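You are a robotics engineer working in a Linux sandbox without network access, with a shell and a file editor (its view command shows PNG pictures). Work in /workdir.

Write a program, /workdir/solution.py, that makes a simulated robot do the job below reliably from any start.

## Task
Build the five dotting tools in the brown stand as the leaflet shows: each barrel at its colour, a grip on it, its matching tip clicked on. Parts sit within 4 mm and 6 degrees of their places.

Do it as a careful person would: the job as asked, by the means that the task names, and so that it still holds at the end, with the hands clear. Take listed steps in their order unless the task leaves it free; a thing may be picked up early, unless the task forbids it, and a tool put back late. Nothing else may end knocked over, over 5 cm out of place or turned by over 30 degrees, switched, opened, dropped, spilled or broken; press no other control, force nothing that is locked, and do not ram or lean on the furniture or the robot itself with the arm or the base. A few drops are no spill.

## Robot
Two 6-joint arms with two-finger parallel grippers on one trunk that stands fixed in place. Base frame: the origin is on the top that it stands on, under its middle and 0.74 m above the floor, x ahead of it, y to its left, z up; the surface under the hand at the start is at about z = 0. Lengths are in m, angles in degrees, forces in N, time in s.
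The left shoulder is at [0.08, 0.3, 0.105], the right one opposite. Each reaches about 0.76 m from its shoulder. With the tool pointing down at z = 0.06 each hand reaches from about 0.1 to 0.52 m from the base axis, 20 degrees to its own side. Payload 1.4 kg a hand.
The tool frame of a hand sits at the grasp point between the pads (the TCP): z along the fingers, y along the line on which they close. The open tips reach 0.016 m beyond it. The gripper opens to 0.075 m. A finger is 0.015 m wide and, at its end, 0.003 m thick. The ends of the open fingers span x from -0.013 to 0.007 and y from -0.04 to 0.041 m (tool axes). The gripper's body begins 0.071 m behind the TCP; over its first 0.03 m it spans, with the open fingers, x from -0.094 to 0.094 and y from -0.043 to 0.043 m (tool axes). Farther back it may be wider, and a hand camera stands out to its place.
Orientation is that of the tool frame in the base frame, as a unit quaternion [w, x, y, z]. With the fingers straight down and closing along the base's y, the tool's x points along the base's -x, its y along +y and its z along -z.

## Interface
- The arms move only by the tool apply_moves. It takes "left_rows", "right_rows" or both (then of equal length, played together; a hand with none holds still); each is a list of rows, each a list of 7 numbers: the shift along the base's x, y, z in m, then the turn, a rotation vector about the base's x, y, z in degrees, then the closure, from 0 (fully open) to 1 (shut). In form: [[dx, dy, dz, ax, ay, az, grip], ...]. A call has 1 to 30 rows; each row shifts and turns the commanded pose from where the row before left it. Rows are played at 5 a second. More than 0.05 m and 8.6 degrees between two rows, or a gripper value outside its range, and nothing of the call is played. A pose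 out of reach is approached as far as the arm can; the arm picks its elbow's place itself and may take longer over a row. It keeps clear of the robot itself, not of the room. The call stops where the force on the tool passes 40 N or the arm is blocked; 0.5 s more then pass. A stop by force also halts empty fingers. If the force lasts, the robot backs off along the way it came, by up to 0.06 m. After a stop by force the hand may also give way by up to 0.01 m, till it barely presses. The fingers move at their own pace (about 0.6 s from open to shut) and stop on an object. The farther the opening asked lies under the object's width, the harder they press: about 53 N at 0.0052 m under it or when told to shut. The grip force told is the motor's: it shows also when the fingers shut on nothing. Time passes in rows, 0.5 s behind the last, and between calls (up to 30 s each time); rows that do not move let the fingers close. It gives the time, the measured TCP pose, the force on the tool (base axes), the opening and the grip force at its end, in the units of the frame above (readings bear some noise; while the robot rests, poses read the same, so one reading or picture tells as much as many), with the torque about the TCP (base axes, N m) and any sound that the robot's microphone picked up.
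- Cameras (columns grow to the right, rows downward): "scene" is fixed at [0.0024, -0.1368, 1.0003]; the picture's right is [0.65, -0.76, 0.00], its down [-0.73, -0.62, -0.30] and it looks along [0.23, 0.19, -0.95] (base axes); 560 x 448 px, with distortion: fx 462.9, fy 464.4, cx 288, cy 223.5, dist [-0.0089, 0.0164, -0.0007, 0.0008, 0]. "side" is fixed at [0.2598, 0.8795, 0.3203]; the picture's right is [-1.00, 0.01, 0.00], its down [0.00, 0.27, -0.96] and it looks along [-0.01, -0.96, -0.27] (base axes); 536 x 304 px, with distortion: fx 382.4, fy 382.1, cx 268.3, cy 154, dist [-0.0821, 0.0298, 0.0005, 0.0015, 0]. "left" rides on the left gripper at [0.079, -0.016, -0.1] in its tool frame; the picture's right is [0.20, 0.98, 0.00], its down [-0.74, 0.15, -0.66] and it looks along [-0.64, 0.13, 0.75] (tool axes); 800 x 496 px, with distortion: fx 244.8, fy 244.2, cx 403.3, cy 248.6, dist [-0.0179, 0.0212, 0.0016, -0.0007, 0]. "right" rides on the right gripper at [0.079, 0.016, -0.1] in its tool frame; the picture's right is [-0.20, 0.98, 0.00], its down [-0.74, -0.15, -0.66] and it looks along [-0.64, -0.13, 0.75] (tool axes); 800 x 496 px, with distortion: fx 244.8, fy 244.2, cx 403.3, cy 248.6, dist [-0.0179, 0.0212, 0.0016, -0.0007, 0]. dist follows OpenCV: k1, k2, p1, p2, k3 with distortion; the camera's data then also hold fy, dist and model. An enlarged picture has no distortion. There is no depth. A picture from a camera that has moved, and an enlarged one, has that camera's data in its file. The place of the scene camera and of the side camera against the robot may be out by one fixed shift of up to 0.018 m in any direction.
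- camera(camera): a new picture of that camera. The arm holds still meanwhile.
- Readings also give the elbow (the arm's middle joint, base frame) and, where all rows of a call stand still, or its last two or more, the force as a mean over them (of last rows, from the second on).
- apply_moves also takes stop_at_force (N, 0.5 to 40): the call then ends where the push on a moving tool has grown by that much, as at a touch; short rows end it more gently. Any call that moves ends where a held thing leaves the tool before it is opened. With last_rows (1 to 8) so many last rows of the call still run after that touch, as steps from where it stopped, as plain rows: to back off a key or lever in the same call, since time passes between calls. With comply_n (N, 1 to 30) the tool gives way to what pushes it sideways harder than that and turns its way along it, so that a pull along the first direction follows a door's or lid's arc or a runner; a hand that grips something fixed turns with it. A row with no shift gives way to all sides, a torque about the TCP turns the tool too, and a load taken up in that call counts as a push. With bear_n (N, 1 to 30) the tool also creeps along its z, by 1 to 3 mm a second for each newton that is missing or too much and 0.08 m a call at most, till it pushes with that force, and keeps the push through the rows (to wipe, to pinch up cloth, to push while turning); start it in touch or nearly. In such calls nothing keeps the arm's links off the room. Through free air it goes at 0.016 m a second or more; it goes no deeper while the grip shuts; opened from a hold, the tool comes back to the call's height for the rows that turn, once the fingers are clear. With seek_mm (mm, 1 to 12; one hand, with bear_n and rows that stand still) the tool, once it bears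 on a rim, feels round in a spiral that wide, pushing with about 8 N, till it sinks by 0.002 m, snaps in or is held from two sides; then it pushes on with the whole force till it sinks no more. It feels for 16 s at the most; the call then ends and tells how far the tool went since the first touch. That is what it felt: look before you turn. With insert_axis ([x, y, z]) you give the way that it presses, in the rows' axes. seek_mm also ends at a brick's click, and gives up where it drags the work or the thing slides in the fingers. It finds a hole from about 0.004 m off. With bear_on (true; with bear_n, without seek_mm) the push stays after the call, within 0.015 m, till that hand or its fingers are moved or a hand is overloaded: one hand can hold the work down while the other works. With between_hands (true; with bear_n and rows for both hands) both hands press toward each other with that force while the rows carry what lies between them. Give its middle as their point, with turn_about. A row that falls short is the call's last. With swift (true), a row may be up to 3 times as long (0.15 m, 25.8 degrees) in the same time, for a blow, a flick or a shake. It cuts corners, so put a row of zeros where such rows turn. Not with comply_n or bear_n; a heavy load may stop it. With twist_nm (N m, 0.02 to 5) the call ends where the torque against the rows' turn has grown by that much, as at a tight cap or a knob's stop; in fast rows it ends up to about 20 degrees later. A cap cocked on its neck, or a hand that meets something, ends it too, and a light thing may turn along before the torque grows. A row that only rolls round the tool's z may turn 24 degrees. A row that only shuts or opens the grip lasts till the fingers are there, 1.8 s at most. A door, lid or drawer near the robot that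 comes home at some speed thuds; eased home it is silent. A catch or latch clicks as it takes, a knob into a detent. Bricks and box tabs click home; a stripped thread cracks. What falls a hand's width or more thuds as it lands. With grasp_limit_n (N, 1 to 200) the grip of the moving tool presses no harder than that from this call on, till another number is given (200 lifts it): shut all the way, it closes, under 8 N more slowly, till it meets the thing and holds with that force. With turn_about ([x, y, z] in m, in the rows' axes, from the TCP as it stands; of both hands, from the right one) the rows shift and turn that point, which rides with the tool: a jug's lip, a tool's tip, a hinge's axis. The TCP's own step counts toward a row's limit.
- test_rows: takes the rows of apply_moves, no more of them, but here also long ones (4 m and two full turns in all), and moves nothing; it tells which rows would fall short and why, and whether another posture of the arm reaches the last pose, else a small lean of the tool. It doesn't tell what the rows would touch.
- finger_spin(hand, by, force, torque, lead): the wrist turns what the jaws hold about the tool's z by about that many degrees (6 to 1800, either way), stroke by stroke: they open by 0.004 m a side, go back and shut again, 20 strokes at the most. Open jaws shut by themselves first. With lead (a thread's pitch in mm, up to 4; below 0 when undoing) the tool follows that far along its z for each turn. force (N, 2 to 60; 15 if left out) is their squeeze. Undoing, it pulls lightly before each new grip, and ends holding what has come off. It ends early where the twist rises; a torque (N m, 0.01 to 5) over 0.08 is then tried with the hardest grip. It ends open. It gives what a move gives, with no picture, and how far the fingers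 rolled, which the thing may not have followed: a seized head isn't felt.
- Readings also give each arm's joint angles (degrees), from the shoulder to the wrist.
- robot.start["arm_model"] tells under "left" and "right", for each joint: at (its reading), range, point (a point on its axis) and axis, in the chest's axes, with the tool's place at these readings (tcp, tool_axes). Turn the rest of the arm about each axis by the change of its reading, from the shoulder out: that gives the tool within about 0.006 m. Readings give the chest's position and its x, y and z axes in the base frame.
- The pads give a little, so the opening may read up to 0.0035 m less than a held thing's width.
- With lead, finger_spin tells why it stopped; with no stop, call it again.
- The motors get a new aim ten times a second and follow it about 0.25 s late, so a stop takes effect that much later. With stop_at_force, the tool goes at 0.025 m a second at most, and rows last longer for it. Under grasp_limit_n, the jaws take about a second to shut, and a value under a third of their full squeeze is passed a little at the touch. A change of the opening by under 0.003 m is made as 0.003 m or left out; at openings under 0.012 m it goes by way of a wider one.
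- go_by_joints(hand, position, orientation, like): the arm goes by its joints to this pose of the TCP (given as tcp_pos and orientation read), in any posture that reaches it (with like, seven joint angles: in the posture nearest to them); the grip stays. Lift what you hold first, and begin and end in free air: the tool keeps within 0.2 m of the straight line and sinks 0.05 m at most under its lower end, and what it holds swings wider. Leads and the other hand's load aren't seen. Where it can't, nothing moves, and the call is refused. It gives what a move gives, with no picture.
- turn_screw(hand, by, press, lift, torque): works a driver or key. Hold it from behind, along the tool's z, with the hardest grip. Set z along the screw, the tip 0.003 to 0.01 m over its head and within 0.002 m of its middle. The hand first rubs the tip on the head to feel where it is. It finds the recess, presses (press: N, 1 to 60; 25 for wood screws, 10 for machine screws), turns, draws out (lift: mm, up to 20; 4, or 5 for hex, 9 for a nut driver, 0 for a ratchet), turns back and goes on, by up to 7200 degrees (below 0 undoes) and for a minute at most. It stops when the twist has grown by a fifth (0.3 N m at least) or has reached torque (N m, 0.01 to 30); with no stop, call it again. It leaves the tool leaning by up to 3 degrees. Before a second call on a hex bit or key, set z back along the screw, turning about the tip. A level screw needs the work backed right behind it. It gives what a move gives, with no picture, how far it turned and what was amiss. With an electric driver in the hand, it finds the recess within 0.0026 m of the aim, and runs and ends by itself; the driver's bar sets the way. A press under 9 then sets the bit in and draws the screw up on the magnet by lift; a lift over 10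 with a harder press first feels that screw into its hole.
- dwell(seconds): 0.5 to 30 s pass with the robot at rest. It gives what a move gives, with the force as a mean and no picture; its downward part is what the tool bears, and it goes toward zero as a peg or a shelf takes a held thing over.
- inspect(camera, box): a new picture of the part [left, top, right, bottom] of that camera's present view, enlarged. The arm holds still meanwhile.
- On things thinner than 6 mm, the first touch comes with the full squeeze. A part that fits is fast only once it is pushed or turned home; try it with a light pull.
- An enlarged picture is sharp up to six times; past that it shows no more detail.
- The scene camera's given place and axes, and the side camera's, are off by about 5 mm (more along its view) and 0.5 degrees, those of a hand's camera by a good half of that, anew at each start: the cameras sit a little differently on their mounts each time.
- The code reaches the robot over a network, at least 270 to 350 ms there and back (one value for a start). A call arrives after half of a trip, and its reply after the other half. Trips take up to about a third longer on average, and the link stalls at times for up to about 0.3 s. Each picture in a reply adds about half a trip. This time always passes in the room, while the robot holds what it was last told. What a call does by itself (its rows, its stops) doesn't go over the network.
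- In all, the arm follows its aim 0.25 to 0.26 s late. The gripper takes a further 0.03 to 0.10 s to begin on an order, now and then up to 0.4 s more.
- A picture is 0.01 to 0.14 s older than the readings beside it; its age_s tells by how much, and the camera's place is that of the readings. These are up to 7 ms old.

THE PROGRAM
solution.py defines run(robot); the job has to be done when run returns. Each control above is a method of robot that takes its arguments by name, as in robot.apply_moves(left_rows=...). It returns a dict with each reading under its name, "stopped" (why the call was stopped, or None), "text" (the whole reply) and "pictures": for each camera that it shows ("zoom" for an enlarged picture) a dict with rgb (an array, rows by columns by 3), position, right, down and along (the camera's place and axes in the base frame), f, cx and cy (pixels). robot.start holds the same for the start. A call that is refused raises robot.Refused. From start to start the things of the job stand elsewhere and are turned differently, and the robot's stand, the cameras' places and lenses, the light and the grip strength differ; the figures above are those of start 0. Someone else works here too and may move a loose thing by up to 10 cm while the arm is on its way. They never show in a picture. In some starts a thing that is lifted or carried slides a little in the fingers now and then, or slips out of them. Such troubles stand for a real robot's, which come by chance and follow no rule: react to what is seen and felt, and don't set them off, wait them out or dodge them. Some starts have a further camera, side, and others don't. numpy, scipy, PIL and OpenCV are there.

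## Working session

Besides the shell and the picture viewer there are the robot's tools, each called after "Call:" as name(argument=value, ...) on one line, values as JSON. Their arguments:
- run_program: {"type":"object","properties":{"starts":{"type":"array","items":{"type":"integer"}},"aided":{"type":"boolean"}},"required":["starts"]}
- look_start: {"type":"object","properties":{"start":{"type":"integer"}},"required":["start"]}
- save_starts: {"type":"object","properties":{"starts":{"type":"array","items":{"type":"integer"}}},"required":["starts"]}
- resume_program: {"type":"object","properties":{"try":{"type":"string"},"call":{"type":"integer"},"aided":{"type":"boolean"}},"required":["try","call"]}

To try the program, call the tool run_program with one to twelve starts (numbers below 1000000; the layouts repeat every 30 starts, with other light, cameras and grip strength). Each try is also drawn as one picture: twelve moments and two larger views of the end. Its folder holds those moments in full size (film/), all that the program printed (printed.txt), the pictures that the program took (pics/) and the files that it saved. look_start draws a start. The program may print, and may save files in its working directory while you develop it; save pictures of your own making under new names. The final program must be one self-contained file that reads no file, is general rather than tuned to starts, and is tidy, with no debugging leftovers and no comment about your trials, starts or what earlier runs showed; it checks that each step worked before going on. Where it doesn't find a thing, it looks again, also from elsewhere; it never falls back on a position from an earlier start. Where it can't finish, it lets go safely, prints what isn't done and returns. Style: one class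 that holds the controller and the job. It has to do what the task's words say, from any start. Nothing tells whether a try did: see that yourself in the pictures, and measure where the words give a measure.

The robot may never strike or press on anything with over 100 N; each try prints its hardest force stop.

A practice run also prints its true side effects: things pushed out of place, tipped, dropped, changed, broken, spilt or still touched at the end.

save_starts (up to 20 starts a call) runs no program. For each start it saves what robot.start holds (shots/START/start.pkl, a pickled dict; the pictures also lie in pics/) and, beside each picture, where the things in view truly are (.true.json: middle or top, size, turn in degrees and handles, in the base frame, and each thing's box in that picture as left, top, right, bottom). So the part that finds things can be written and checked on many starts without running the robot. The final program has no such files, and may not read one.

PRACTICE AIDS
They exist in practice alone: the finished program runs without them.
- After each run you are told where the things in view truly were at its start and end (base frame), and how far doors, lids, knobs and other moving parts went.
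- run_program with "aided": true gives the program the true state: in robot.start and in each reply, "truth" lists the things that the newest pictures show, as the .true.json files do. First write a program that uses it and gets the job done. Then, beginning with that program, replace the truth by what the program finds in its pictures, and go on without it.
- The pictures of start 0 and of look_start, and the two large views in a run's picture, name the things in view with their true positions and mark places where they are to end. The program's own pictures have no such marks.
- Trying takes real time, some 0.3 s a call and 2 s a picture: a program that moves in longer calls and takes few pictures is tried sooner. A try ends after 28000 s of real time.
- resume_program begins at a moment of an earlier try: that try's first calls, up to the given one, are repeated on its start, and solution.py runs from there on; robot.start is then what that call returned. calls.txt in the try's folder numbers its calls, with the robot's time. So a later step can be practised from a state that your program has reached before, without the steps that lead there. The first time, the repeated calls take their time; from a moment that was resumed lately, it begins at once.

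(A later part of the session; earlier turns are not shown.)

```bash
cd /workdir && cat src/30_motion.py src/40_calibrate.py
```

```text
    # ----- Keeping clear -----

    def spheres(self, hand, joints, opening, laden=False, as_read=False):
        """The centres (by posture) and radii of spheres for the hand, its load if laden, and last the arm's links."""
        arm = self.arms[hand]
        tools, points, axes = (self.forward if as_read else self.true_forward)(hand, joints)
        local = hand_spheres(opening, arm.mount[:3, 3])
        if laden and arm.held:
            load = part_spheres(arm.held.kind)
            local = np.vstack([local, np.column_stack([place(arm.in_hand, load[:, :3]), load[:, 3]])])
        before = LINK_SPHERES[:, 0].astype(int)
        spans = np.diff(points, axis=1)[:, before]
        links = points[:, before] + LINK_SPHERES[:, [1]] * spans + LINK_SPHERES[:, [2]] * np.cross(axes[:, [3]], spans)
        return np.concatenate([place(tools, local[:, :3]), links], 1), np.r_[local[:, 3], LINK_SPHERES[:, 3] * MM]

    def other_arm(self, hand):
        other = OTHER[hand]
        centres, radii = self.spheres(other, self.joints(other), self.opening(other), laden=True)
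        return centres[0], radii

    def room_distance(self, points, skip=()):
        """The distance from points to the table, the post, the walls, the board with what it bears, and the parts."""
        heights = points[..., 2]
        distances = [heights, np.hypot(points[..., 0], points[..., 1]) - np.interp(heights, POST_HEIGHTS, POST_RADII)]
        if self.stand:
            distances.append(box_distance(within(self.stand.pose, points), STAND_BOX))
            local = within(self.stand.pose if self.board is None else self.board, points)
            distances += [box_distance(local, box) for box in BOARD_BOXES] + [-box_distance(local, WITHIN_WALLS)]
            leaflet = (local - LEAFLET_FOOT) @ turn(LEAFLET_LEAN * LEFT)
            distances.append(box_distance(leaflet, LEAFLET_BOX) - 5 * MM)
        result = np.min(distances, axis=0)
        for part in self.parts:
            if not among(part, skip):
                near = np.abs(points - middle(part)).max(-1) < (0.11 if part.kind == "barrel" else 0.07)
                result[near] = np.minimum(result[near], part_distance(points[near], part) - 2 * MM)
        return result

    def own_clearance(self, hand, joints, opening):
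        """How far the hand keeps from its own arm and base by the readings, which is what the robot goes by."""
        centres, radii = self.spheres(hand, joints, opening, as_read=True)
        own = slice(-len(LINK_SPHERES))
        base = self.arms[hand].points[0] * (1, 1, 0)
        to_arm = np.linalg.norm(centres[:, own, None] - centres[:, None, UPPER_ARM], axis=-1) - radii[UPPER_ARM]
        distance = np.min([to_arm.min(-1), *(box_distance(centres[:, own] - base, box) for box in BASE_BOXES)], axis=0)
        return (distance - radii[own]).min(1) - 2 * MM - self.caution

    def clearance(self, hand, joints, opening, skip=(), arm_spheres=None, floor=None):
        """How far each posture keeps from the room, from the arm itself and from the other arm's spheres.

        With a floor, the hand is on its way: it and its load keep above that height too.
        """
        centres, radii = self.spheres(hand, joints, opening, laden=floor is not None)
        distance = self.room_distance(centres, [*skip, self.arms[hand].held])
        if arm_spheres:
            apart = (cdist(centres.reshape(-1, 3), arm_spheres[0]) - arm_spheres[1]).min(1)
            distance = np.minimum(distance, apart.reshape(distance.shape) - ARM_GAP - self.caution)
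        if floor is not None:
            distance[:, :UPPER_ARM.start] = np.minimum(distance, centres[..., 2] - floor)[:, :UPPER_ARM.start]
        return np.minimum((distance - radii).min(1), self.own_clearance(hand, joints, opening))

    def plan_path(self, hand, goal):
        """Postures that lead to the goal by straight moves of the joints, or None."""
        arm, start = self.arms[hand], self.joints(hand)
        others, opening = self.other_arm(hand), self.opening(hand)

        def clearance(joints):
            return self.clearance(hand, joints, opening, arm_spheres=others, floor=TRAVEL_FLOOR)

        ends = np.array([start, goal])
        at_ends = clearance(ends) - 2 * MM

        def free(joints):
            needed = (at_ends + 0.03 * cdist(joints * JOINT_WEIGHTS, ends * JOINT_WEIGHTS)).min(1)
            return clearance(joints) > np.minimum(needed, TRAVEL_GAP)

        def free_between(a, b):
            return free(np.linspace(a, b, 3 + int(np.linalg.norm((b - a) * JOINT_WEIGHTS) / 0.02))).all()

        if free_between(start, goal):
            return ends
        tools = self.forward(hand, ends)[0]
        moved = [shifted(tools, rise * UP - back * tools[:, :3, 2]) for rise in (0, 0.03, 0.06, 0.1, 0.15)
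                 for back in (0, 0.04, 0.08)]
        raised, margins = self.inverse(hand, np.concatenate(moved[1:]))
        mixed = start + self.random.uniform(size=(250, 6)) * (goal - start)
        mixed += self.random.normal(size=(250, 6)) * self.random.uniform(0.05, 0.5, (250, 1))
        nodes = np.vstack([raised[margins > 0], np.clip(mixed, *(arm.limits + (3 * DEG, -3 * DEG)).T)])
        nodes = np.vstack([ends, nodes[free(nodes)]])
        costs, checked = cdist(nodes * JOINT_WEIGHTS, nodes * JOINT_WEIGHTS) + 0.15, set()
        for _ in range(400):
            lengths, before = dijkstra(costs, indices=0, return_predecessors=True)
            if np.isinf(lengths[1]):
                break
            route = [1]
            while route[0]:
                route.insert(0, before[route[0]])
            for leg in set(zip(route, route[1:])) - checked:
                if not free_between(*nodes[list(leg)]):
                    costs[leg] = np.inf
                    break
                checked.add(leg)
            else:
                return nodes[route]
        return None

    # ----- Moving -----

    def play(self, hand, twists, **options):
        """Plays twists as rows. Returns why they were stopped, if they were."""
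        arm = self.arms[hand]
        rows = [[*twist[:3].tolist(), *(twist[3:] / DEG).tolist(), arm.closure] for twist in twists]
        for chunk in np.array_split(np.arange(len(rows)), -(-len(rows) // 30)):
            reply = self.robot.apply_moves(**{hand + "_rows": [rows[k] for k in chunk]}, **options)
            self.readings.update(reply)
            if arm.held:
                arm.held.clicked |= any(sound in (reply.get("heard") or "") for sound in ("snap", "click"))
                arm.held.pose = self.tool_pose(hand) @ arm.in_hand
                if not self.feels(hand, arm.held):
                    raise RuntimeError(f"the {arm.held.colour} {arm.held.kind} slipped out of the fingers")
            if "would meet" in reply["text"]:
                self.caution += 5 * MM
                raise RuntimeError(f"the {hand} arm came too near the robot itself")
            if reply["stopped"]:
                return reply["stopped"]
        return None

    def set_opening(self, hand, opening, **options):
        closure = float(np.clip(1 - opening / FULL_OPENING, 0, 1))
        if closure != self.arms[hand].closure:
            self.arms[hand].closure = closure
            self.play(hand, np.zeros((1, 6)), **options)

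    def twist_to(self, hand, target):
        """The twist that takes the tool to a true pose."""
        return twist_between(self.read_pose(hand), self.forward(hand, self.reach(hand, target)[0])[0][0])

    def move_by(self, hand, twist, step=15 * MM, **options):
        count = int(1 + max(np.linalg.norm(twist[:3]) / step, np.linalg.norm(twist[3:]) / (4 * DEG)))
        return self.play(hand, np.tile(twist / count, (count, 1)), **options)

    def glide(self, hand, target, **options):
        """Moves the tool in a straight line to a true pose. Returns why it was stopped, if it was."""
        return self.move_by(hand, self.twist_to(hand, target), **options)

    def rise(self, hand, height, **options):
        """Moves the tool straight up, or down. Returns how far it went."""
        start = self.tool_pose(hand)
        self.glide(hand, shifted(start, height * UP), **options)
        return self.tool_pose(hand)[2, 3] - start[2, 3]

    def travel(self, hand, goal, make_way=True):
        """Takes the arm to a posture through free air; the other arm makes way if it has to."""
        if np.abs(goal - self.joints(hand)).max() < 0.7 * DEG:
            return
        if make_way:
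            self.make_way(hand, goal)
        path = self.plan_path(hand, goal)
        if path is None and make_way:
            self.rest(OTHER[hand])
            path = self.plan_path(hand, goal)
        if path is None:
            raise RuntimeError(f"the {hand} arm finds no free way")
        self.arms[hand].skew, twists = np.eye(4), []
        for start, end in zip(path, path[1:]):
            tools = self.forward(hand, np.linspace(start, end, 200))[0]
            shifts, turns = np.linalg.norm(twist_between(tools[:-1], tools[1:]).reshape(-1, 2, 3), axis=2).T
            covered = np.r_[0, np.cumsum(np.maximum(shifts / (32 * MM), turns / (7.8 * DEG)))]
            speeds = np.r_[0, 0.5, np.ones(int(covered[-1])), 0.5]
            shares = np.interp(np.cumsum(speeds) / speeds.sum() * covered[-1], covered, np.linspace(0, 1, 200))
            tools = self.forward(hand, start + np.outer(shares, end - start))[0]
            twists += list(twist_between(tools[:-1], tools[1:]))
        stopped = self.play(hand, twists)
        missed = twist_between(self.read_pose(hand), self.forward(hand, goal)[0][0])
        if stopped or np.linalg.norm(missed[:3]) > 20 * MM:
            raise RuntimeError(f"the {hand} arm did not get there: {stopped}")

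    def make_way(self, hand, postures):
        """Sends the other arm to its rest if it is where this arm has to be."""
        centres, radii = self.spheres(hand, postures, self.opening(hand), laden=True)
        others, other_radii = self.other_arm(hand)
        apart = (cdist(centres.reshape(-1, 3), others) - other_radii).min(1).reshape(-1, len(radii)) - radii
        if apart.min() < ARM_GAP + self.caution:
            self.rest(OTHER[hand])

    def rest(self, hand):
        goal = self.reach(hand, pose(heading(0, 30 * DEG), (0.33, 0.33 * SIDE[hand], 0.22)))[0][0]
        self.travel(hand, goal, make_way=False)

    def viewpoint(self, hand, points, cost, distances=(0.14, 0.22), hands=(), arm_spheres=None, skip=()):
        """The posture, the present one or another, from which the hand's camera sees the points at the least cost.

        The cost is a function of the tools' poses and of the directions from the points to the camera.
        """
        arm, count, uniform = self.arms[hand], 6000, self.random.uniform
        points = np.reshape(points, (-1, 3))
        target = points.mean(0)
        rotations = heading(uniform(-np.pi, np.pi, count), uniform(-30, 85, count) * DEG)
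        looks = unit(np.column_stack([uniform(-0.45, 0, count), uniform(-0.7, 0.7, count), np.ones(count)]))
        reaches = arm.mount[:3, 3] + looks * uniform(*distances, (count, 1))
        tools = pose(rotations, target - np.einsum("nij,nj->ni", rotations, reaches))
        joints, margins = self.reach(hand, tools, most_turn=10.5 * DEG)
        joints = np.vstack([self.joints(hand), joints[margins > 4 * DEG]])
        tools = np.concatenate([self.tool_pose(hand)[None], tools[margins > 4 * DEG]])
        cameras = tools @ arm.mount
        eyes = cameras[:, :3, 3]
        local = place(np.linalg.inv(cameras), points)
        pixels = local[..., :2] / np.maximum(local[..., 2:], MM) * arm.focal + arm.centre
        costs = cost(tools, unit(eyes - target)) + 0.3 * np.linalg.norm((joints - joints[0]) * JOINT_WEIGHTS, axis=1)
        costs += 2 * ((pixels < 12) | (pixels > arm.size - 12)).any(-1).mean(-1)
        costs += 3 * np.linalg.norm(eyes - target, axis=1)
        costs[0] -= 0.25
        best, least = None, np.inf
        for batch in np.array_split(np.argsort(costs), 1 + len(costs) // 60):
            if costs[batch[0]] > least:
                break
            clear = self.clearance(hand, joints[batch], self.opening(hand), (), arm_spheres, TRAVEL_FLOOR - 15 * MM)
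            for k in batch[clear > np.where(batch == 0, 4 * MM, 8 * MM)]:
                if costs[k] < least:
                    sights = self.sight_clearance(eyes[k], points, [(tools[k], self.opening(hand)), *hands], skip)
                    total = costs[k] + 3 * np.clip(1 - sights / MM, 0, 1).mean()
                    best, least = (joints[k], total) if total < least else (best, least)
        return best

    # ----- The stand and the calibration -----

    def look_down(self, hand, points, border, distances=(0.2, 0.26)):
        """A picture from above of the points and so much around them, if the arm can take one."""
        goal = self.viewpoint(hand, points, lambda tools, eyes: 4 * (1 - eyes[:, 2]), distances, skip=self.parts)
        if goal is None:
            return None
        self.travel(hand, goal)
        return self.photograph(hand, points, border)

    @staticmethod
    def row_of_dots(view):
        """The stand's pose and its holes by colour, if the picture shows five dots of the five colours in a row."""
        dots = []
        for colour in COLOURS:
            for pixels in blobs(membership(view, colour) > 0.5, 25):
                centre, radius = cv2.minEnclosingCircle(np.float32(on_level(view, pixels, STAND_TOP)[:, :2] / MM))
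                if abs(radius * MM - DOT_RADIUS) < 2.5 * MM:
                    dots.append((colour, np.array([*centre, 0]) * MM + STAND_TOP * UP))
        for (_, first), (_, last) in permutations(dots, 2):
            along, length = unit(last - first), np.linalg.norm(last - first)
            row = [colour for spot in np.linspace(first, last, 5) for colour, dot in dots
                   if np.linalg.norm(dot - spot) < 5 * MM]
            if along[1] > 0 and sorted(row) == sorted(COLOURS) and abs(length / HOLE_SPACING - 4) < 0.4:
                axes = np.column_stack([np.cross(along, UP), along, UP])
                holes = {colour: (k - 2) * HOLE_SPACING * LEFT for k, colour in enumerate(row)}
                return Record(kind="stand", holes=holes, pose=pose(axes, (first + last) / 2 - axes @ (DOT_OFFSET * AHEAD)))
        return None

    def find_stand(self):
        """Looks for the stand from one place after another."""
        for x, y in STAND_SPOTS:
            for hand in sorted(self.arms, key=lambda hand: bool(self.arms[hand].held)):
                points = np.column_stack(grid([x - 0.04, x + 0.04], y + np.linspace(-0.2, 0.2, 5), [STAND_TOP]))
                view = self.look_down(hand, points, 0.04, (0.22, 0.3))
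                stand = view and self.row_of_dots(view)
                if stand:
                    return stand, view
        raise RuntimeError("the stand was not found")

    def calibrate_camera(self, hand):
        """Finds how the camera sits on the hand from its picture of the fingers."""
        arm = self.arms[hand]
        tips = np.array([(0, side * self.opening(hand) / 2, FINGER_END / 2) for side in (-1, 1)])
        view = self.photograph(hand, place(self.tool_pose(hand), tips), 14 * MM)
        arm.read_mount = np.linalg.inv(self.read_pose(hand)) @ view.read
        view.pose, view.spread = arm.read_mount, spread(ERROR_SIZES[-6], ERROR_SIZES[-1])
        fingers = Record(kind="fingers", pose=np.eye(4), opening=self.opening(hand))
        if self.fit([view], [fingers], [FIXED], 7 * MM).min() < 0.7:
            return False
        arm.mount = view.pose
        arm.errors[MOUNT_ERRORS] = twist_between(arm.read_mount, arm.mount)
        slots = arm.slots[MOUNT_ERRORS]
        self.covariance[np.ix_(slots, slots)] = view.doubt + spread(0.4 * MM, 0.1 * DEG)
        return True

    def sight_stand(self, hand, azimuth, pitch):
        """Moves the hand to about this heading and measures where its camera is against the stand."""
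        points = place(self.stand.pose, [hole + offset for hole in self.stand.holes.values()
                                         for offset in (DOT_OFFSET, 0)])

        def cost(tools, eyes):
            off = np.linalg.norm(turn_vector(tools[:, :3, :3] @ heading(azimuth, pitch).T), axis=1)
            return 6 * off + 20 * np.maximum(0.4 - eyes[:, 2], 0)

        goal = self.viewpoint(hand, points, cost, (0.15, 0.22))
        if goal is None:
            return None
        self.travel(hand, goal)
        camera, terms, _ = self.camera_model(hand, self.joints(hand))
        terms = carry(self.stand.pose[:3, 3] - camera[:3, 3])[:3] @ terms
        reach = np.clip(2.5 * np.sqrt(np.trace(terms @ self.covariance @ terms.T)), 8 * MM, 45 * MM)
        view = self.photograph(hand, points, 8 * MM + reach / 2)
        for search in (reach, 4 * MM):
            view.spread = spread(30 * MM, 10 * DEG) if search < reach else 4 * view.spread
            support = self.fit([view], [self.stand], [FIXED], search).min()
        view.on_stand = np.linalg.inv(self.stand.pose) @ view.pose
        return view if support > 0.75 else None

    def calibrate(self):
        """Learns the arms' errors, and the stand's place, from pictures of the stand from all sides."""
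        for hand in self.arms:
            for y in (0.4, 0.25, 0.5, 0.15):
                if self.calibrate_camera(hand):
                    break
                self.look_down(hand, np.array([0.25, y * SIDE[hand], 0]), 0)
            else:
                raise RuntimeError(f"the {hand} camera does not show its fingers")
        self.stand = self.find_stand()[0]
        stiffness, first_stand = np.linalg.inv(self.covariance), self.stand.pose
        expected, views = np.concatenate([arm.errors for arm in self.arms.values()]), []
        for hand in self.arms:
            for azimuth, pitch in CALIBRATION_HEADINGS:
                view = self.sight_stand(hand, -SIDE[hand] * azimuth * DEG, pitch * DEG)
                views += [view] if view else []
                for _ in range(3):
                    strayed = np.r_[np.concatenate([arm.errors for arm in self.arms.values()]) - expected,
                                    twist_between(first_stand, self.stand.pose)]
                    information, pull = stiffness.copy(), -stiffness @ strayed
                    for view in views:
                        camera, terms, noise = self.camera_model(view.hand, view.joints)
                        weighted = terms.T @ np.linalg.inv(noise + view.doubt)
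                        information += weighted @ terms
                        pull += weighted @ twist_between(camera, self.stand.pose @ view.on_stand)
                    self.covariance = np.linalg.inv(information)
                    change = self.covariance @ pull
                    self.stand.pose = twisted(self.stand.pose, change[-6:])
                    for arm in self.arms.values():
                        arm.errors += change[arm.slots]
                        arm.mount = twisted(arm.read_mount, arm.errors[MOUNT_ERRORS])
            if sum(view.hand == hand for view in views) < 3:
                raise RuntimeError(f"the {hand} arm could not be calibrated")
        self.board, self.last_seen = self.stand.pose, self.stand.pose[:3, 3]
```

```bash
cd /workdir && cat src/50_parts.py src/60_plan.py
```

```text
    # ----- Finding the parts -----

    def level_at(self, point):
        """The height of what a loose part would rest on there, and the distance to the edge of that."""
        for frame, box in ((self.stand.pose, STAND_BOX), (self.board, BOARD_BOXES[0])):
            outside = box_distance(within(frame, point)[:2], box[:, :2])
            if outside < 0:
                return frame[2, 3] + box[1, 2], -outside
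        return self.board[2, 3] - STAND_TOP, outside

    def guesses(self, view, kind, colour, pixels):
        """The ways of resting that would best give a patch of the picture."""
        patch = cv2.convexHull(np.float32(pixels))
        centre = (pixels.min(0) + pixels.max(0)) / 2
        level = self.level_at(on_level(view, centre, self.stand.pose[2, 3] + 7 * MM))[0]
        if level < self.stand.pose[2, 3] - 5 * MM:
            level = self.level_at(on_level(view, centre, BOARD_TOP + 7 * MM))[0]
        length = PROFILES[kind][-1, 0]
        bore = enclosed(pixels) if kind == "grip" else []
        if len(bore) > 0.06 * len(pixels):
            foot = on_level(view, bore.mean(0), level + length) - length * UP
            return [new_part(kind, colour, UP, foot)]
        stances = [(UP, length / 2)] + [(unit(flat - LYING_SLOPES[kind] * UP), height)
                                        for flat in circle(72 if kind == "barrel" else 24)
                                        for height in LYING_HEIGHTS[kind]]
        rated = []
        for axis, height in stances:
            part = new_part(kind, colour, axis, on_level(view, centre, level + height) - length / 2 * axis)
            shape = silhouette(view, part)
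            drift = np.float32(centre - (shape.min(0) + shape.max(0))[0] / 2)
            part.pose[:3, 3] = on_level(view, centre + drift, level + height) - length / 2 * axis
            shape += drift
            shared = cv2.intersectConvexConvex(shape, patch)[0]
            rated.append((shared / (cv2.contourArea(shape) + cv2.contourArea(patch) - shared), part))
        chosen = []
        for overlap, part in sorted(rated, key=lambda pair: -pair[0]):
            alike = [part.pose[:3, 2] @ other.pose[:3, 2] for other in chosen]
            if overlap > 0.45 and len(chosen) < 3 and all((abs(a) if kind == "grip" else a) < 0.8 for a in alike):
                chosen.append(part)
        return chosen

    def measure(self, part, view, reach):
        """Fits a resting part to a picture. Returns the share of its outline that the picture bears out."""
        on_edge = self.level_at(middle(part))[1] < 8 * MM + PROFILES[part.kind][-1, 0] / 2
        lean = 0.3 if abs(part.pose[2, 2]) > 0.99 else 8 if on_edge else 2
        lever = carry(part.pose[:3, 3] - middle(part))
        doubt = spread(MM * np.array([8, 8, 4 if on_edge or part.kind == "barrel" else 1.2]), DEG * np.array([lean, lean, 15]))
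        view.spread = FIXED
        return self.fit([view], [part], [lever @ doubt @ lever.T], reach)[0, 0]

    def settle(self, part):
        """Sets a part that was seen a little over or under the table's, the board's or the stand's top down on it."""
        gaps = self.board[2, 3] - STAND_TOP + np.array([0, BOARD_TOP, STAND_TOP]) - part_points(part)[:, 2].min()
        gap = min(gaps, key=abs)
        part.pose = shifted(part.pose, gap * (abs(gap) < 5 * MM) * UP)

    def detect(self, view):
        """Brings what is known of the loose parts up to date with a picture."""
        known = [part for part in self.parts if self.is_loose(part)]
        self.parts = [part for part in self.parts if not self.is_loose(part)]
        taken = [(part.kind, part.colour) for part in self.parts if part.kind != "grip"]
        found = [Record(**vars(part)) for part in known if self.share_in_view(view, part, 0) > 0.7]
        for colour in ("white", *COLOURS):
            if colour in ("blue", "purple", "green"):
                widen_membership(view, colour)
            kinds = [kind for kind in PROFILES if (kind == "grip") == (colour == "white") and (kind, colour) not in taken]
            for pixels in patches(view, colour):
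                spot = within(self.stand.pose, on_level(view, pixels.mean(0), self.stand.pose[2, 3])) - DOT_OFFSET
                if all(np.linalg.norm(spot - hole) > (11 if name == colour else 4) * MM
                       for name, hole in self.stand.holes.items()):
                    found += [part for kind in kinds for part in self.guesses(view, kind, colour, pixels)]
        found = [part for part in found if box_distance(within(self.board, middle(part)), WORK_AREA) < 0
                 and unit(view.pose[:3, 3] - middle(part))[2] > 0.15]
        for part in found:
            part.quality = self.measure(part, view, 5 * MM) * min(1, self.share_in_view(view, part, 0) / 0.7)
        shown = []
        for part in sorted(found, key=lambda part: -part.quality):
            centre = project(view, middle(part))
            covered = [cv2.pointPolygonTest(silhouette(view, other), centre, False) > 0 for other in shown + self.parts]
            least = LEAST_QUALITY[part.kind] - 0.15 * any(same_place(part, other) for other in known)
            if part.quality > least and not any(covered + [same(part, other) for other in shown]):
                self.settle(part)
                shown.append(part)
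        self.parts += shown
        for part in known:
            twin = next((other for other in shown if same(part, other)), None)
            if twin:
                self.forget(twin)
                if twin.quality > part.quality - 0.15 or not same_place(part, twin):
                    part.pose, part.quality = twin.pose, twin.quality
            if twin or self.share_in_view(view, part, 8 * MM) < 0.9:
                self.parts.append(part)

    def share_in_view(self, view, part, margin):
        """The share of a part's outline that lies so far inside the picture and clear of what might hide it."""
        eye = view.pose[:3, 3]
        points = place(part.pose, np.vstack([edge[0] for edge in part_outline(part, eye)]))
        pixels, border = project(view, points), 3 + margin * view.focal / np.linalg.norm(middle(part) - eye)
        inside = ((pixels > border) & (pixels < view.size - border)).all(1)
        return np.mean(inside & (self.sight_clearance(eye, points, view.hands, [part]) > max(margin / 2, 0.6 * MM)))

    def is_loose(self, part):
        return not part.seat and not among(part, [arm.held for arm in self.arms.values()])

    def loose_parts(self, kind, colour):
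        return [part for part in self.parts
                if self.is_loose(part) and part.kind == kind and part.colour in (colour, "white")]

    def forget(self, part):
        self.parts = [other for other in self.parts if other is not part]

    def lose(self, part):
        """Gives up what is known of a part, except where to look for it."""
        self.forget(part)
        self.last_seen, self.part_missing = middle(part), True

    def scan(self, spot, radius=0.1):
        """Looks for parts around a spot with the nearer hand that is free."""
        points = spot * (1, 1, 0) + BOARD_TOP * UP + radius * circle(6)
        for hand in sorted(self.arms, key=lambda hand: -SIDE[hand] * (spot[1] - 0.02)):
            if not self.arms[hand].held:
                self.set_opening(hand, FULL_OPENING)
                view = self.look_down(hand, points, 35 * MM)
                if view:
                    return self.detect(view)

    def search(self, kind, colour, near):
        """The loose parts that can serve; if none is known, looks near a point and then everywhere."""
        spots = place(self.board, np.pad(SEARCH_SPOTS, ((0, 0), (0, 1))))
        spots = [near, *sorted(spots, key=lambda spot: np.linalg.norm(spot - near))]
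        for spot in spots:
            if self.loose_parts(kind, colour):
                break
            self.scan(spot + np.r_[self.random.uniform(-0.02, 0.02, 2), 0])
        return self.loose_parts(kind, colour)

    # ----- Choosing how to hold a part -----

    def built(self, kind, colour):
        """The part of this kind that has been set on the tool of this colour, or None."""
        return next((part for part in self.parts if (part.kind, part.seat) == (kind, colour)), None)

    def tool_parts(self, colour):
        return [part for part in self.parts if part.seat == colour]

    def seat_pose(self, kind, colour):
        """Where a part of this kind is to end in the tool of this colour."""
        height = SEAT_HEIGHTS[kind] - ENTRY_DEPTHS["barrel"]
        return self.stand.pose @ pose(np.eye(3), self.stand.holes[colour] + height * UP)

    def cheapest(self, hand, ways, costs, opening, skip, slack=0):
        """The cost and the index of the best of the tool's ways (columns), each given from its end backward.

        With slack, a way that was chosen before still passes when it has become a little tighter.
        """
        joints, margins = self.reach(hand, ways)
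        joints, margins = joints.reshape(len(ways), -1, 6), margins.reshape(len(ways), -1).min(0)
        bends = (joints[0] - self.arms[hand].at)[:, 4:] ** 2 @ (0.5, 0.1)
        reachable = margins > (3 - 2 * slack) * DEG
        costs = costs + bends + np.where(reachable, np.maximum(1.2 - margins / (12 * DEG), 0) ** 2, np.inf)
        best = np.inf, None
        for batch in np.array_split(np.argsort(costs), 1 + len(costs) // 6):
            if len(batch) and costs[batch[0]] < best[0]:
                clear = self.clearance(hand, joints[:, batch].reshape(-1, 6), opening, skip)
                clear = clear.reshape(len(ways), -1).min(0) / MM
                totals = costs[batch] + np.where(clear > -1.5 * slack, np.maximum(1 - clear / 2, 0) ** 2, np.inf)
                best = min(best, (totals.min(), batch[totals.argmin()]), key=lambda choice: choice[0])
        return best

    def best_take(self, hand, part, grasp, near=None):
        """The cost of taking a resting part with a grasp, the part's frame, and the grasp spun about its axis."""
        origin, axis = part.pose[:3, 3], part.pose[:3, 2]
        frames = [pose_along(axis, origin)]
        if part.kind == "grip":
            frames.append(pose_along(-axis, origin + PROFILES["grip"][-1, 0] * axis))
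        options = [(frame, spun) for frame in frames for spun in SPINS @ grasp
                   if abs((frame @ spun)[2, 1]) < 0.55 and (frame @ spun)[2, 2] < -0.4]
        if not options:
            return np.inf, None
        tools = np.array([frame @ spun for frame, spun in options])
        eyes = (shifted(tools, 20 * MM * UP) @ self.arms[hand].mount)[:, :3, 3]
        marks = place(part.pose, np.outer((0.2, 0.5, 0.8), PROFILES[part.kind][-1, 0] * UP))
        costs = 4 * abs(tools[:, 2, 1]) + 2 * np.mean(self.sight_clearance(eyes, marks, (), [part]) < 3 * MM, axis=1)
        if near is not None:
            costs += 2 * np.linalg.norm(twist_between(near, tools)[:, 3:], axis=1)
        cost, best = self.cheapest(hand, way_down(tools), costs, open_width(part.kind), [part], near is not None)
        return cost, None if best is None else options[best]

    def best_seating(self, hand, kind, colour, grasp, slack=0):
        """The cost of seating a part that is held with this grasp, and the tool's pose then."""
        tools = self.seat_pose(kind, colour) @ SPINS @ grasp
        cost, best = self.cheapest(hand, way_down(tools), 0, open_width(kind), self.tool_parts(colour), slack)
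        return cost, None if best is None else tools[best]

    def plan_take(self, part, colour=None):
        """The best way to take a part straight to its seat on a tool, or with no colour merely to lift it; or None."""
        best = Record(cost=np.inf)
        for own_cost, grasp in grasps(part.kind, for_seating=bool(colour)):
            for hand in self.arms if own_cost < best.cost else ():
                across = SIDE[hand] * (middle(part)[1] - self.stand.pose[1, 3]) < 0
                cost = own_cost + across + self.best_take(hand, part, grasp)[0]
                if colour and cost < best.cost:
                    cost += self.best_seating(hand, part.kind, colour, grasp)[0]
                if cost < best.cost:
                    best = Record(cost=cost, hand=hand, part=part, grasp=grasp, direct=bool(colour))
        return best if best.cost < np.inf else None

    def plan_laying(self, hand, colour=None):
        """The tool's pose for laying the held part on a clear spot, if it can be, one that it can be seated from."""
        part, grasp = self.arms[hand].held, np.linalg.inv(self.arms[hand].in_hand)
        length = PROFILES[part.kind][-1, 0]
        stances = [(unit(flat - LYING_SLOPES[part.kind] * UP), LYING_HEIGHTS[part.kind][0]) for flat in circle(12)]
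        stances.sort(key=lambda stance: -stance[0][0])
        stances += [(UP, length / 2)] if part.kind != "barrel" else []
        x, y = grid(MM * np.array([-70, -30, 10, 50]), MM * np.r_[-330:-150:40, -80:81:80, 170:350:40])
        spots = place(self.board, np.column_stack([x, y, 0 * x + BOARD_TOP - STAND_TOP]))
        handy = self.stand.pose[:3, 3] + 0.19 * SIDE[hand] * LEFT
        fallback = None
        for spot in sorted(spots, key=lambda spot: np.linalg.norm(spot - handy)):
            for axis, height in stances:
                laid = new_part(part.kind, part.colour, axis, spot + height * UP - length / 2 * axis)
                if self.room_distance(part_points(laid) * (1, 1, 0) + 27 * MM * UP, [part]).min() > 17 * MM:
                    take = self.best_take(hand, laid, shifted(grasp, -3 * MM * grasp[:3, 2]))[1]
                    if take:
                        tool = take[0] @ shifted(take[1], 3 * MM * take[1][:3, 2])
                        fallback = tool if fallback is None else fallback
                        if not colour or self.plan_take(laid, colour):
                            return tool
        return fallback

    def wrist_give(self, hand, tools, force):
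        """The twists by which the soft wrist gives way at these poses of the tool to a force on the fingers' ends."""
        tools, points, axes = self.true_forward(hand, self.reach(hand, tools)[0])
        points, axes = points[:, 3:], axes[:, 3:]
        angles = WRIST_COMPLIANCE * np.cross(axes, place(tools, [10 * MM * UP]) - points) @ force
        motions = np.concatenate([np.cross(axes, tools[:, None, :3, 3] - points), axes], -1)
        return np.einsum("nj,njk->nk", angles, motions)

    def plan_press(self, part):
        """The hand and its way, from the end backward, to a hold from above with the wrist in line with the push."""
        upright = pose(np.eye(3), place(part.pose, HOLDS[part.kind].press_height * MM * UP))
        ways = np.array([np.concatenate([upright @ SPINS @ grasp_at(pitch + 20 * DEG * out, -25 * MM * out, 30 * MM * out)
                                         for pitch in PRESS_PITCHES]) for out in (0, 0.3, 0.65, 1)])
        choices = []
        for hand in self.arms:
            bends = np.linalg.norm(self.wrist_give(hand, ways[0], 10 * UP)[:, 3:], axis=1)
            cost, best = self.cheapest(hand, ways, bends / DEG, open_width(part.kind), self.tool_parts(part.seat))
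            choices += [] if best is None else [(cost, hand, ways[:, best])]
        if not choices:
            raise RuntimeError(f"no hand can get at the {part.seat} tool from above")
        return min(choices, key=lambda choice: choice[0])[1:]
```

```bash
cd /workdir && cat src/70_handle.py
```

```text
    # ----- Taking a part and laying it down -----

    def feels(self, hand, part):
        """Whether the shut fingers are about as far apart as the part is wide."""
        return -4 * MM < self.opening(hand) - HOLDS[part.kind].width * MM < 3.5 * MM

    def held_spread(self, hand, slide):
        """How far a held part may be from where it is thought to be: it cannot move toward a finger."""
        tool = self.tool_pose(hand)
        lever = carry(self.arms[hand].held.pose[:3, 3] - place(tool, 10 * MM * UP))
        return lever @ spread((slide, 0.5 * MM, slide), DEG * np.array([0.7, 5, 0.7]), tool[:3, :3]) @ lever.T

    def close_on(self, hand, part):
        """Shuts the fingers on a part, which that brings to their middle."""
        self.set_opening(hand, 0)
        if not self.feels(hand, part):
            self.lose(part)
            raise RuntimeError(f"the fingers did not get hold of the {part.colour} {part.kind}")
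        in_hand = np.linalg.inv(self.tool_pose(hand)) @ part.pose
        height = within(in_hand, 10 * MM * UP)[2]
        axis = unit(in_hand[:3, 2] * (1, 0, 1))
        self.arms[hand].in_hand = pose_along(axis, place(in_hand, height * UP) * (1, 0, 1) - height * axis)
        self.arms[hand].held, part.pose = part, self.tool_pose(hand) @ self.arms[hand].in_hand

    def let_go(self, hand, away=None):
        """Opens the fingers a little and takes them to a pose, or straight up."""
        part, self.arms[hand].held = self.arms[hand].held, None
        self.set_opening(hand, open_width(part.kind))
        self.glide(hand, shifted(self.tool_pose(hand), HOVER * UP) if away is None else away)

    def take(self, plan):
        """Picks a part up, looking at it and its neighbours on the way down and at it in the fingers.

        Returns False, with the hand still empty, if the part turns out not to lie as the plan has it.
        """
        hand, part, arm = plan.hand, plan.part, self.arms[plan.hand]
        self.set_opening(hand, open_width(part.kind))
        hover = shifted(np.matmul(*self.best_take(hand, part, plan.grasp)[1]), HOVER * UP)
        self.travel(hand, self.reach(hand, hover)[0][0])
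        self.last_seen = middle(part)
        self.detect(self.photograph(hand, part_points(part), 30 * MM))
        if not among(part, self.parts):
            self.scan(self.last_seen)
            return False
        take = self.best_take(hand, part, plan.grasp, hover)[1]
        if not take or np.linalg.norm(middle(part) - self.last_seen) > 20 * MM:
            return False
        part.pose, grasp = take
        change = twist_between(hover, shifted(part.pose @ grasp, HOVER * UP))
        if np.linalg.norm(change * (1, 1, 0, 0.03, 0.03, 0.03)) > 7 * MM:
            self.glide(hand, shifted(part.pose @ grasp, HOVER * UP))
        self.glide(hand, shifted(part.pose @ grasp, 20 * MM * UP), stop_at_force=15)
        view = self.photograph(hand, part_points(part), 10 * MM)
        if self.share_in_view(view, part, 0) > 0.3 and self.measure(part, view, 6 * MM) < 0.45:
            self.lose(part)
            raise RuntimeError(f"the {part.colour} {part.kind} is not where it was")
        part.pose = pose_along(part.pose[:3, 2], part.pose[:3, 3])
        for _ in range(2):
            self.glide(hand, part.pose @ grasp, step=8 * MM, stop_at_force=12)
            if np.linalg.norm((self.tool_pose(hand) - part.pose @ grasp)[:3, 3]) < 1.2 * MM:
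                break
        self.close_on(hand, part)
        self.rise(hand, HOVER)
        view = self.photograph(hand, part_points(part), 10 * MM)
        view.spread = FIXED
        self.fit([view], [part], [self.held_spread(hand, 2 * MM)], 6 * MM)
        arm.in_hand = np.linalg.inv(self.tool_pose(hand)) @ part.pose
        return True

    def lay_down(self, hand, colour=None):
        """Lays the held part on the board, if it can be, so that it can be taken to its seat on a tool."""
        part, tool = self.arms[hand].held, self.plan_laying(hand, colour)
        if tool is None:
            raise RuntimeError(f"there is no room to lay the {part.colour} {part.kind} down")
        self.travel(hand, self.reach(hand, shifted(tool, HOVER * UP))[0][0])
        self.glide(hand, shifted(tool, 12 * MM * UP))
        self.glide(hand, tool, step=4 * MM, stop_at_force=10)
        self.let_go(hand)
        part.quality = 0

    # ----- Looking at a seat -----

    def move_stand(self, new):
        """Follows the stand, which slides on the board, with all that it bears."""
        moved = twist_between(self.stand.pose, new) * (1, 1, 0, 0, 0, 1)
        change = twisted(self.stand.pose, moved) @ np.linalg.inv(self.stand.pose)
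        for thing in (self.stand, *(part for part in self.parts if part.seat)):
            thing.pose = change @ thing.pose

    def find_stand_again(self):
        stand, view = self.find_stand()
        self.move_stand(stand.pose)
        view.spread = FIXED
        stand.pose = self.stand.pose
        if self.fit([view], [stand], [spread(MM * np.array([4, 4, 1]), DEG * np.array([0.3, 0.3, 2]))], 6 * MM) > 0.5:
            self.move_stand(stand.pose)

    def watch(self, hand, kind, colour, other_tools):
        """Takes a hand to where its camera sees a seat, crosswise to the other's view and clear of its poses."""
        other = OTHER[hand]
        entry = place(self.seat_pose(kind, colour), ENTRY_DEPTHS[kind] * UP)
        points = entry + np.outer(MM * np.array([0.5, 60, 115] if kind == "barrel" else [-45, -4, 3, 22]), UP)
        across = unit(((other_tools[0] @ self.arms[other].mount)[:3, 3] - entry) * (1, 1, 0))
        centres, radii = self.spheres(other, self.reach(other, other_tools)[0], open_width(kind))

        def cost(tools, eyes):
            tried = sum(3 * np.exp((eyes @ sight - 1) / 0.04) for sight in self.poor_sights)
            return 4 * (unit(eyes * (1, 1, 0)) @ across) ** 2 + 4 * (eyes[:, 2] - 0.25) ** 2 + tried

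        self.set_opening(hand, FULL_OPENING)
        goal = self.viewpoint(hand, points, cost, (0.12, 0.2), [(other_tools[0], self.opening(other))],
                              (centres.reshape(-1, 3), np.tile(radii, len(other_tools))),
                              [*self.tool_parts(colour), self.arms[other].held])
        if goal is None:
            raise RuntimeError(f"the {hand} camera finds no place to watch the {colour} tool from")
        self.travel(hand, goal, make_way=False)

    def go_to_seat(self, hand, kind, colour, way):
        """Brings a hand to the beginning of its way to a seat, given from the end backward, and the other to watch."""
        self.make_way(hand, self.reach(hand, way)[0])
        self.travel(hand, self.reach(hand, way[-1])[0][0])
        self.watch(OTHER[hand], kind, colour, way)

    def centre_on_seat(self, part):
        seat = self.seat_pose(part.kind, part.seat)
        height = min(part.height, within(seat, part.pose[:3, 3])[2])
        part.pose = shifted(seat, np.clip(height, 0, ENTRY_DEPTHS[part.kind]) * UP)

    def compare(self, hand, part, colour, doubt, reach):
        """Measures a part and what takes it with both cameras. Returns the seat, or None if they were not made out.

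        The hand's own camera is taken as right, so that its moves can go by the result. What the other one turns out
        to be off by is kept as its skew till its arm moves on. The doubt of a seated part is against what takes it.
        """
        seated = [other for other in self.parts if other.seat and other is not self.arms[hand].held]
        for other in seated:
            self.centre_on_seat(other)
        seat = self.seat_pose(part.kind, colour)
        entry = place(seat, ENTRY_DEPTHS[part.kind] * UP)
        if part.kind == "barrel":
            taker, taker_doubt = self.stand, spread((reach / 2, reach / 2, MM), DEG * np.array([0.3, 0.3, 1]))
            points = entry + np.array([DOT_OFFSET, -DOT_OFFSET / 2])
        else:
            taker = self.built("barrel", colour)
            lever = carry(taker.pose[:3, 3] - entry)
            taker_doubt = lever @ spread((reach / 2, reach / 2, MM), 0.7 * DEG) @ lever.T
            points = entry - np.outer((0, 45 * MM), UP)
        together = np.eye(12)
        together[:6, 6:] = among(part, seated) * carry(part.pose[:3, 3] - taker.pose[:3, 3])
        points = np.vstack([points, part_points(part)])
        views = [self.photograph(name, points, 6 * MM + reach) for name in (hand, OTHER[hand])]
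        watcher, expected = self.arms[OTHER[hand]], views[1].pose
        views[0].spread, views[1].spread = FIXED, views[1].spread + spread(2.5 * MM, 0.4 * DEG)
        views[1].pose = expected @ watcher.skew
        riders = [other for other in seated if not among(other, (part, taker))]
        taker_before, part_before = taker.pose, part.pose
        support = self.fit(views, [part, taker], [together @ block_diag(doubt, taker_doubt) @ together.T], reach, riders)
        change = taker.pose @ np.linalg.inv(taker_before)
        for thing in (taker, *riders):
            thing.pose = np.linalg.inv(change) @ thing.pose
        self.report(change @ seat, part, support)
        self.seat_missing = support[1, 1] < 0.35 or support[:, 1].max() < 0.45
        in_both = among(part, seated) or (support[:, 0] > (0.2, 0.35)).all()
        if self.seat_missing or not in_both or support[:, 0].max() < 0.58:
            part.pose = part_before
            self.poor_sights.append(unit(views[1].pose[:3, 3] - entry))
            return None
        watcher.skew = np.linalg.inv(expected) @ views[1].pose
        measured, shift = part.pose, place(change, entry) - entry
        self.move_stand(change @ self.stand.pose if taker is self.stand else shifted(self.stand.pose, shift))
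        part.pose = measured
        return change @ seat

    def report(self, seat, part, support):
        pass

    def look_at_held(self, hand, colour, reaches):
        """Measures the held part against its seat, looking farther afield if need be. Returns the seat."""
        arm = self.arms[hand]
        for reach in reaches:
            seat = self.compare(hand, arm.held, colour, self.held_spread(hand, reach / 2), reach)
            if seat is not None:
                arm.in_hand = np.linalg.inv(self.tool_pose(hand)) @ arm.held.pose
                return seat
        raise RuntimeError(f"the {arm.held.kind} and its seat on the {colour} tool were not made out")

    def look_at_seated(self, hand, part):
        """Measures a part that has been let go on its seat. Returns the seat, or None if the part is not on it."""
        for reach in (6 * MM, 14 * MM):
            doubt = spread((0.6 * MM, 0.6 * MM, reach / 2), 6 * DEG if part.kind == "tip" else DEG)
            seat = self.compare(hand, part, part.seat, doubt, reach)
            if seat is not None:
                off = within(seat, part.pose[:3, 3])
                part.height = off[2]
                return seat if np.hypot(*off[:2]) < 3 * MM and off[2] < ENTRY_DEPTHS[part.kind] + MM else None
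        return None

    # ----- Seating a part -----

    def aim(self, hand, seat, height):
        """The tool's pose that puts the held part upright on the seat's axis, so high above the seat."""
        part = self.arms[hand].held
        righted = turn(np.cross(part.pose[:3, 2], seat[:3, 2])) @ part.pose[:3, :3]
        return pose(righted, place(seat, height * UP)) @ np.linalg.inv(self.arms[hand].in_hand)

    def line_up(self, hand, colour, seat):
        """Brings the held part to just above what takes it. Returns its height over the seat."""
        part = self.arms[hand].held
        wanted = ENTRY_DEPTHS[part.kind] + 2 * MM
        for leeway in np.linspace(1, 2, 8):
            self.glide(hand, self.aim(hand, seat, wanted))
            seat = self.look_at_held(hand, colour, (3 * MM, 8 * MM))
            off, tilt = within(seat, part.pose[:3, 3]), np.linalg.norm(np.cross(part.pose[:3, 2], seat[:3, 2]))
            if max(np.hypot(*off[:2]) / ENTRY_TOLERANCES[part.kind], abs(off[2] - wanted) / (2 * MM), tilt / DEG) < leeway:
                return off[2]
        raise RuntimeError(f"the {part.kind} could not be lined up with the {colour} tool")

    def feel_in(self, hand, colour):
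        """Rubs the held part, which bears lightly on its rim, in circles till it is in. Returns its height, or None."""
        part = self.arms[hand].held
        inside = ENTRY_DEPTHS[part.kind] - (1.2 if part.kind == "tip" else 3) * MM
        for radius in (0, 1.5 * MM, 3 * MM):
            if radius:
                loop = np.vstack([0 * UP, radius * circle(8), radius * AHEAD, 0 * UP])
                self.play(hand, np.pad(np.diff(loop, axis=0), ((0, 0), (0, 3))))
            off = within(self.look_at_held(hand, colour, (4 * MM, 8 * MM)), part.pose[:3, 3])
            if np.hypot(*off[:2]) < 2.5 * MM and off[2] < inside:
                return off[2]
        return None

    def enter(self, hand, colour):
        """Gets the held part started in or on what takes it. Returns its height over the seat.

        A tip needs a push for that, and then sticks: in doubt it is let go, as lifting it would draw the barrel out.
        """
        part = self.arms[hand].held
        for _ in range(3):
            height = self.line_up(hand, colour, self.look_at_held(hand, colour, (6 * MM, 14 * MM)))
            depth = height - ENTRY_DEPTHS[part.kind] + 5 * MM
            self.rise(hand, -depth, step=3 * MM)
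            if part.kind == "tip":
                part.seat, give = colour, self.wrist_give(hand, self.tool_pose(hand), TIP_START_FORCE * UP)[0]
                self.move_by(hand, -give, step=8 * MM)
                try:
                    height = self.feel_in(hand, colour)
                finally:
                    self.move_by(hand, give, step=8 * MM)
            else:
                height = self.feel_in(hand, colour)
            if height is not None:
                part.seat = colour
                return height
            part.seat = None
            self.rise(hand, depth + 5 * MM)
        raise RuntimeError(f"the {part.kind} does not go onto the {colour} tool")

    def seat_part(self, hand, colour):
        """Carries the held part to its seat, slides it as far as it goes lightly, and lets go."""
        part = self.arms[hand].held
        seated = self.best_seating(hand, part.kind, colour, np.linalg.inv(self.arms[hand].in_hand), slack=1)[1]
        if seated is None:
            return self.lay_down(hand, colour)
        entry = ENTRY_DEPTHS[part.kind]
        over = [shifted(seated, (entry + more) * UP) for more in (2 * MM, 18 * MM)]
        self.go_to_seat(hand, part.kind, colour, np.array([over[0], *way_down(seated), over[1]]))
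        height = self.enter(hand, colour)
        for _ in range(0 if part.kind == "tip" else 5):
            depth = min(height, 14 * MM)
            went = -self.rise(hand, -depth, step=5 * MM, stop_at_force=10)
            height -= went
            if height < 2 * MM or went < depth / 2:
                break
        if part.kind == "barrel":
            self.draw_stand_back(hand, colour)
        self.let_go(hand)
        self.check(hand, part)

    def draw_stand_back(self, hand, colour):
        """Undoes, by the held barrel that stands in it, the few millimetres that the stand has been rubbed along."""
        back = place(self.board - self.stand.pose, self.stand.holes[colour]) * (1, 1, 0)
        if 1.5 * MM < np.linalg.norm(back) < 12 * MM:
            self.glide(hand, shifted(self.tool_pose(hand), back + MM * unit(back) + MM * UP), step=2 * MM)

    def check(self, hand, part):
        """Makes sure that a part is on its seat; if it is not made out, the other hand looks from elsewhere."""
        if self.look_at_seated(hand, part) is None:
            self.watch(OTHER[hand], part.kind, part.seat, self.tool_pose(hand)[None])
            if self.look_at_seated(hand, part) is None:
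                if not self.seat_missing:
                    self.lose(part)
                raise RuntimeError(f"the {part.kind} is not seen on the {part.seat} tool")

    def press(self, hand, seat):
        """Pushes the held part down in steps that keep it upright, till it clicks or the force is full; eases off."""
        part = self.arms[hand].held
        height = within(seat, part.pose[:3, 3])[2]
        self.glide(hand, self.aim(hand, seat, height), step=3 * MM)
        strain = np.r_[height * UP, 0, 0, 0]
        for _ in range(25):
            twist = self.twist_to(hand, self.aim(hand, seat, within(seat, part.pose[:3, 3])[2] - 3.5 * MM))
            stopped = self.move_by(hand, twist, step=3 * MM)
            strain += twist
            if stopped or part.clicked or self.readings[hand + "_wrist_force"][2] > HOLDS[part.kind].force:
                break
        if not stopped:
            self.move_by(hand, -strain, step=8 * MM)

    def press_home(self, part):
        """Takes a part that is not yet home on its seat from above, and presses it down."""
        hand, way = self.plan_press(part)
        expected = place(part.pose, HOLDS[part.kind].press_height * MM * UP)
        self.set_opening(hand, open_width(part.kind))
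        self.go_to_seat(hand, part.kind, part.seat, way)
        self.check(hand, part)
        if self.is_done(part.kind, part.seat):
            return
        way = shifted(way, place(part.pose, HOLDS[part.kind].press_height * MM * UP) - expected)
        self.glide(hand, way[1])
        self.glide(hand, way[0], step=5 * MM)
        self.close_on(hand, part)
        self.press(hand, self.look_at_held(hand, part.seat, (4 * MM, 8 * MM)))
        self.let_go(hand, way[-1])
        self.check(hand, part)
```

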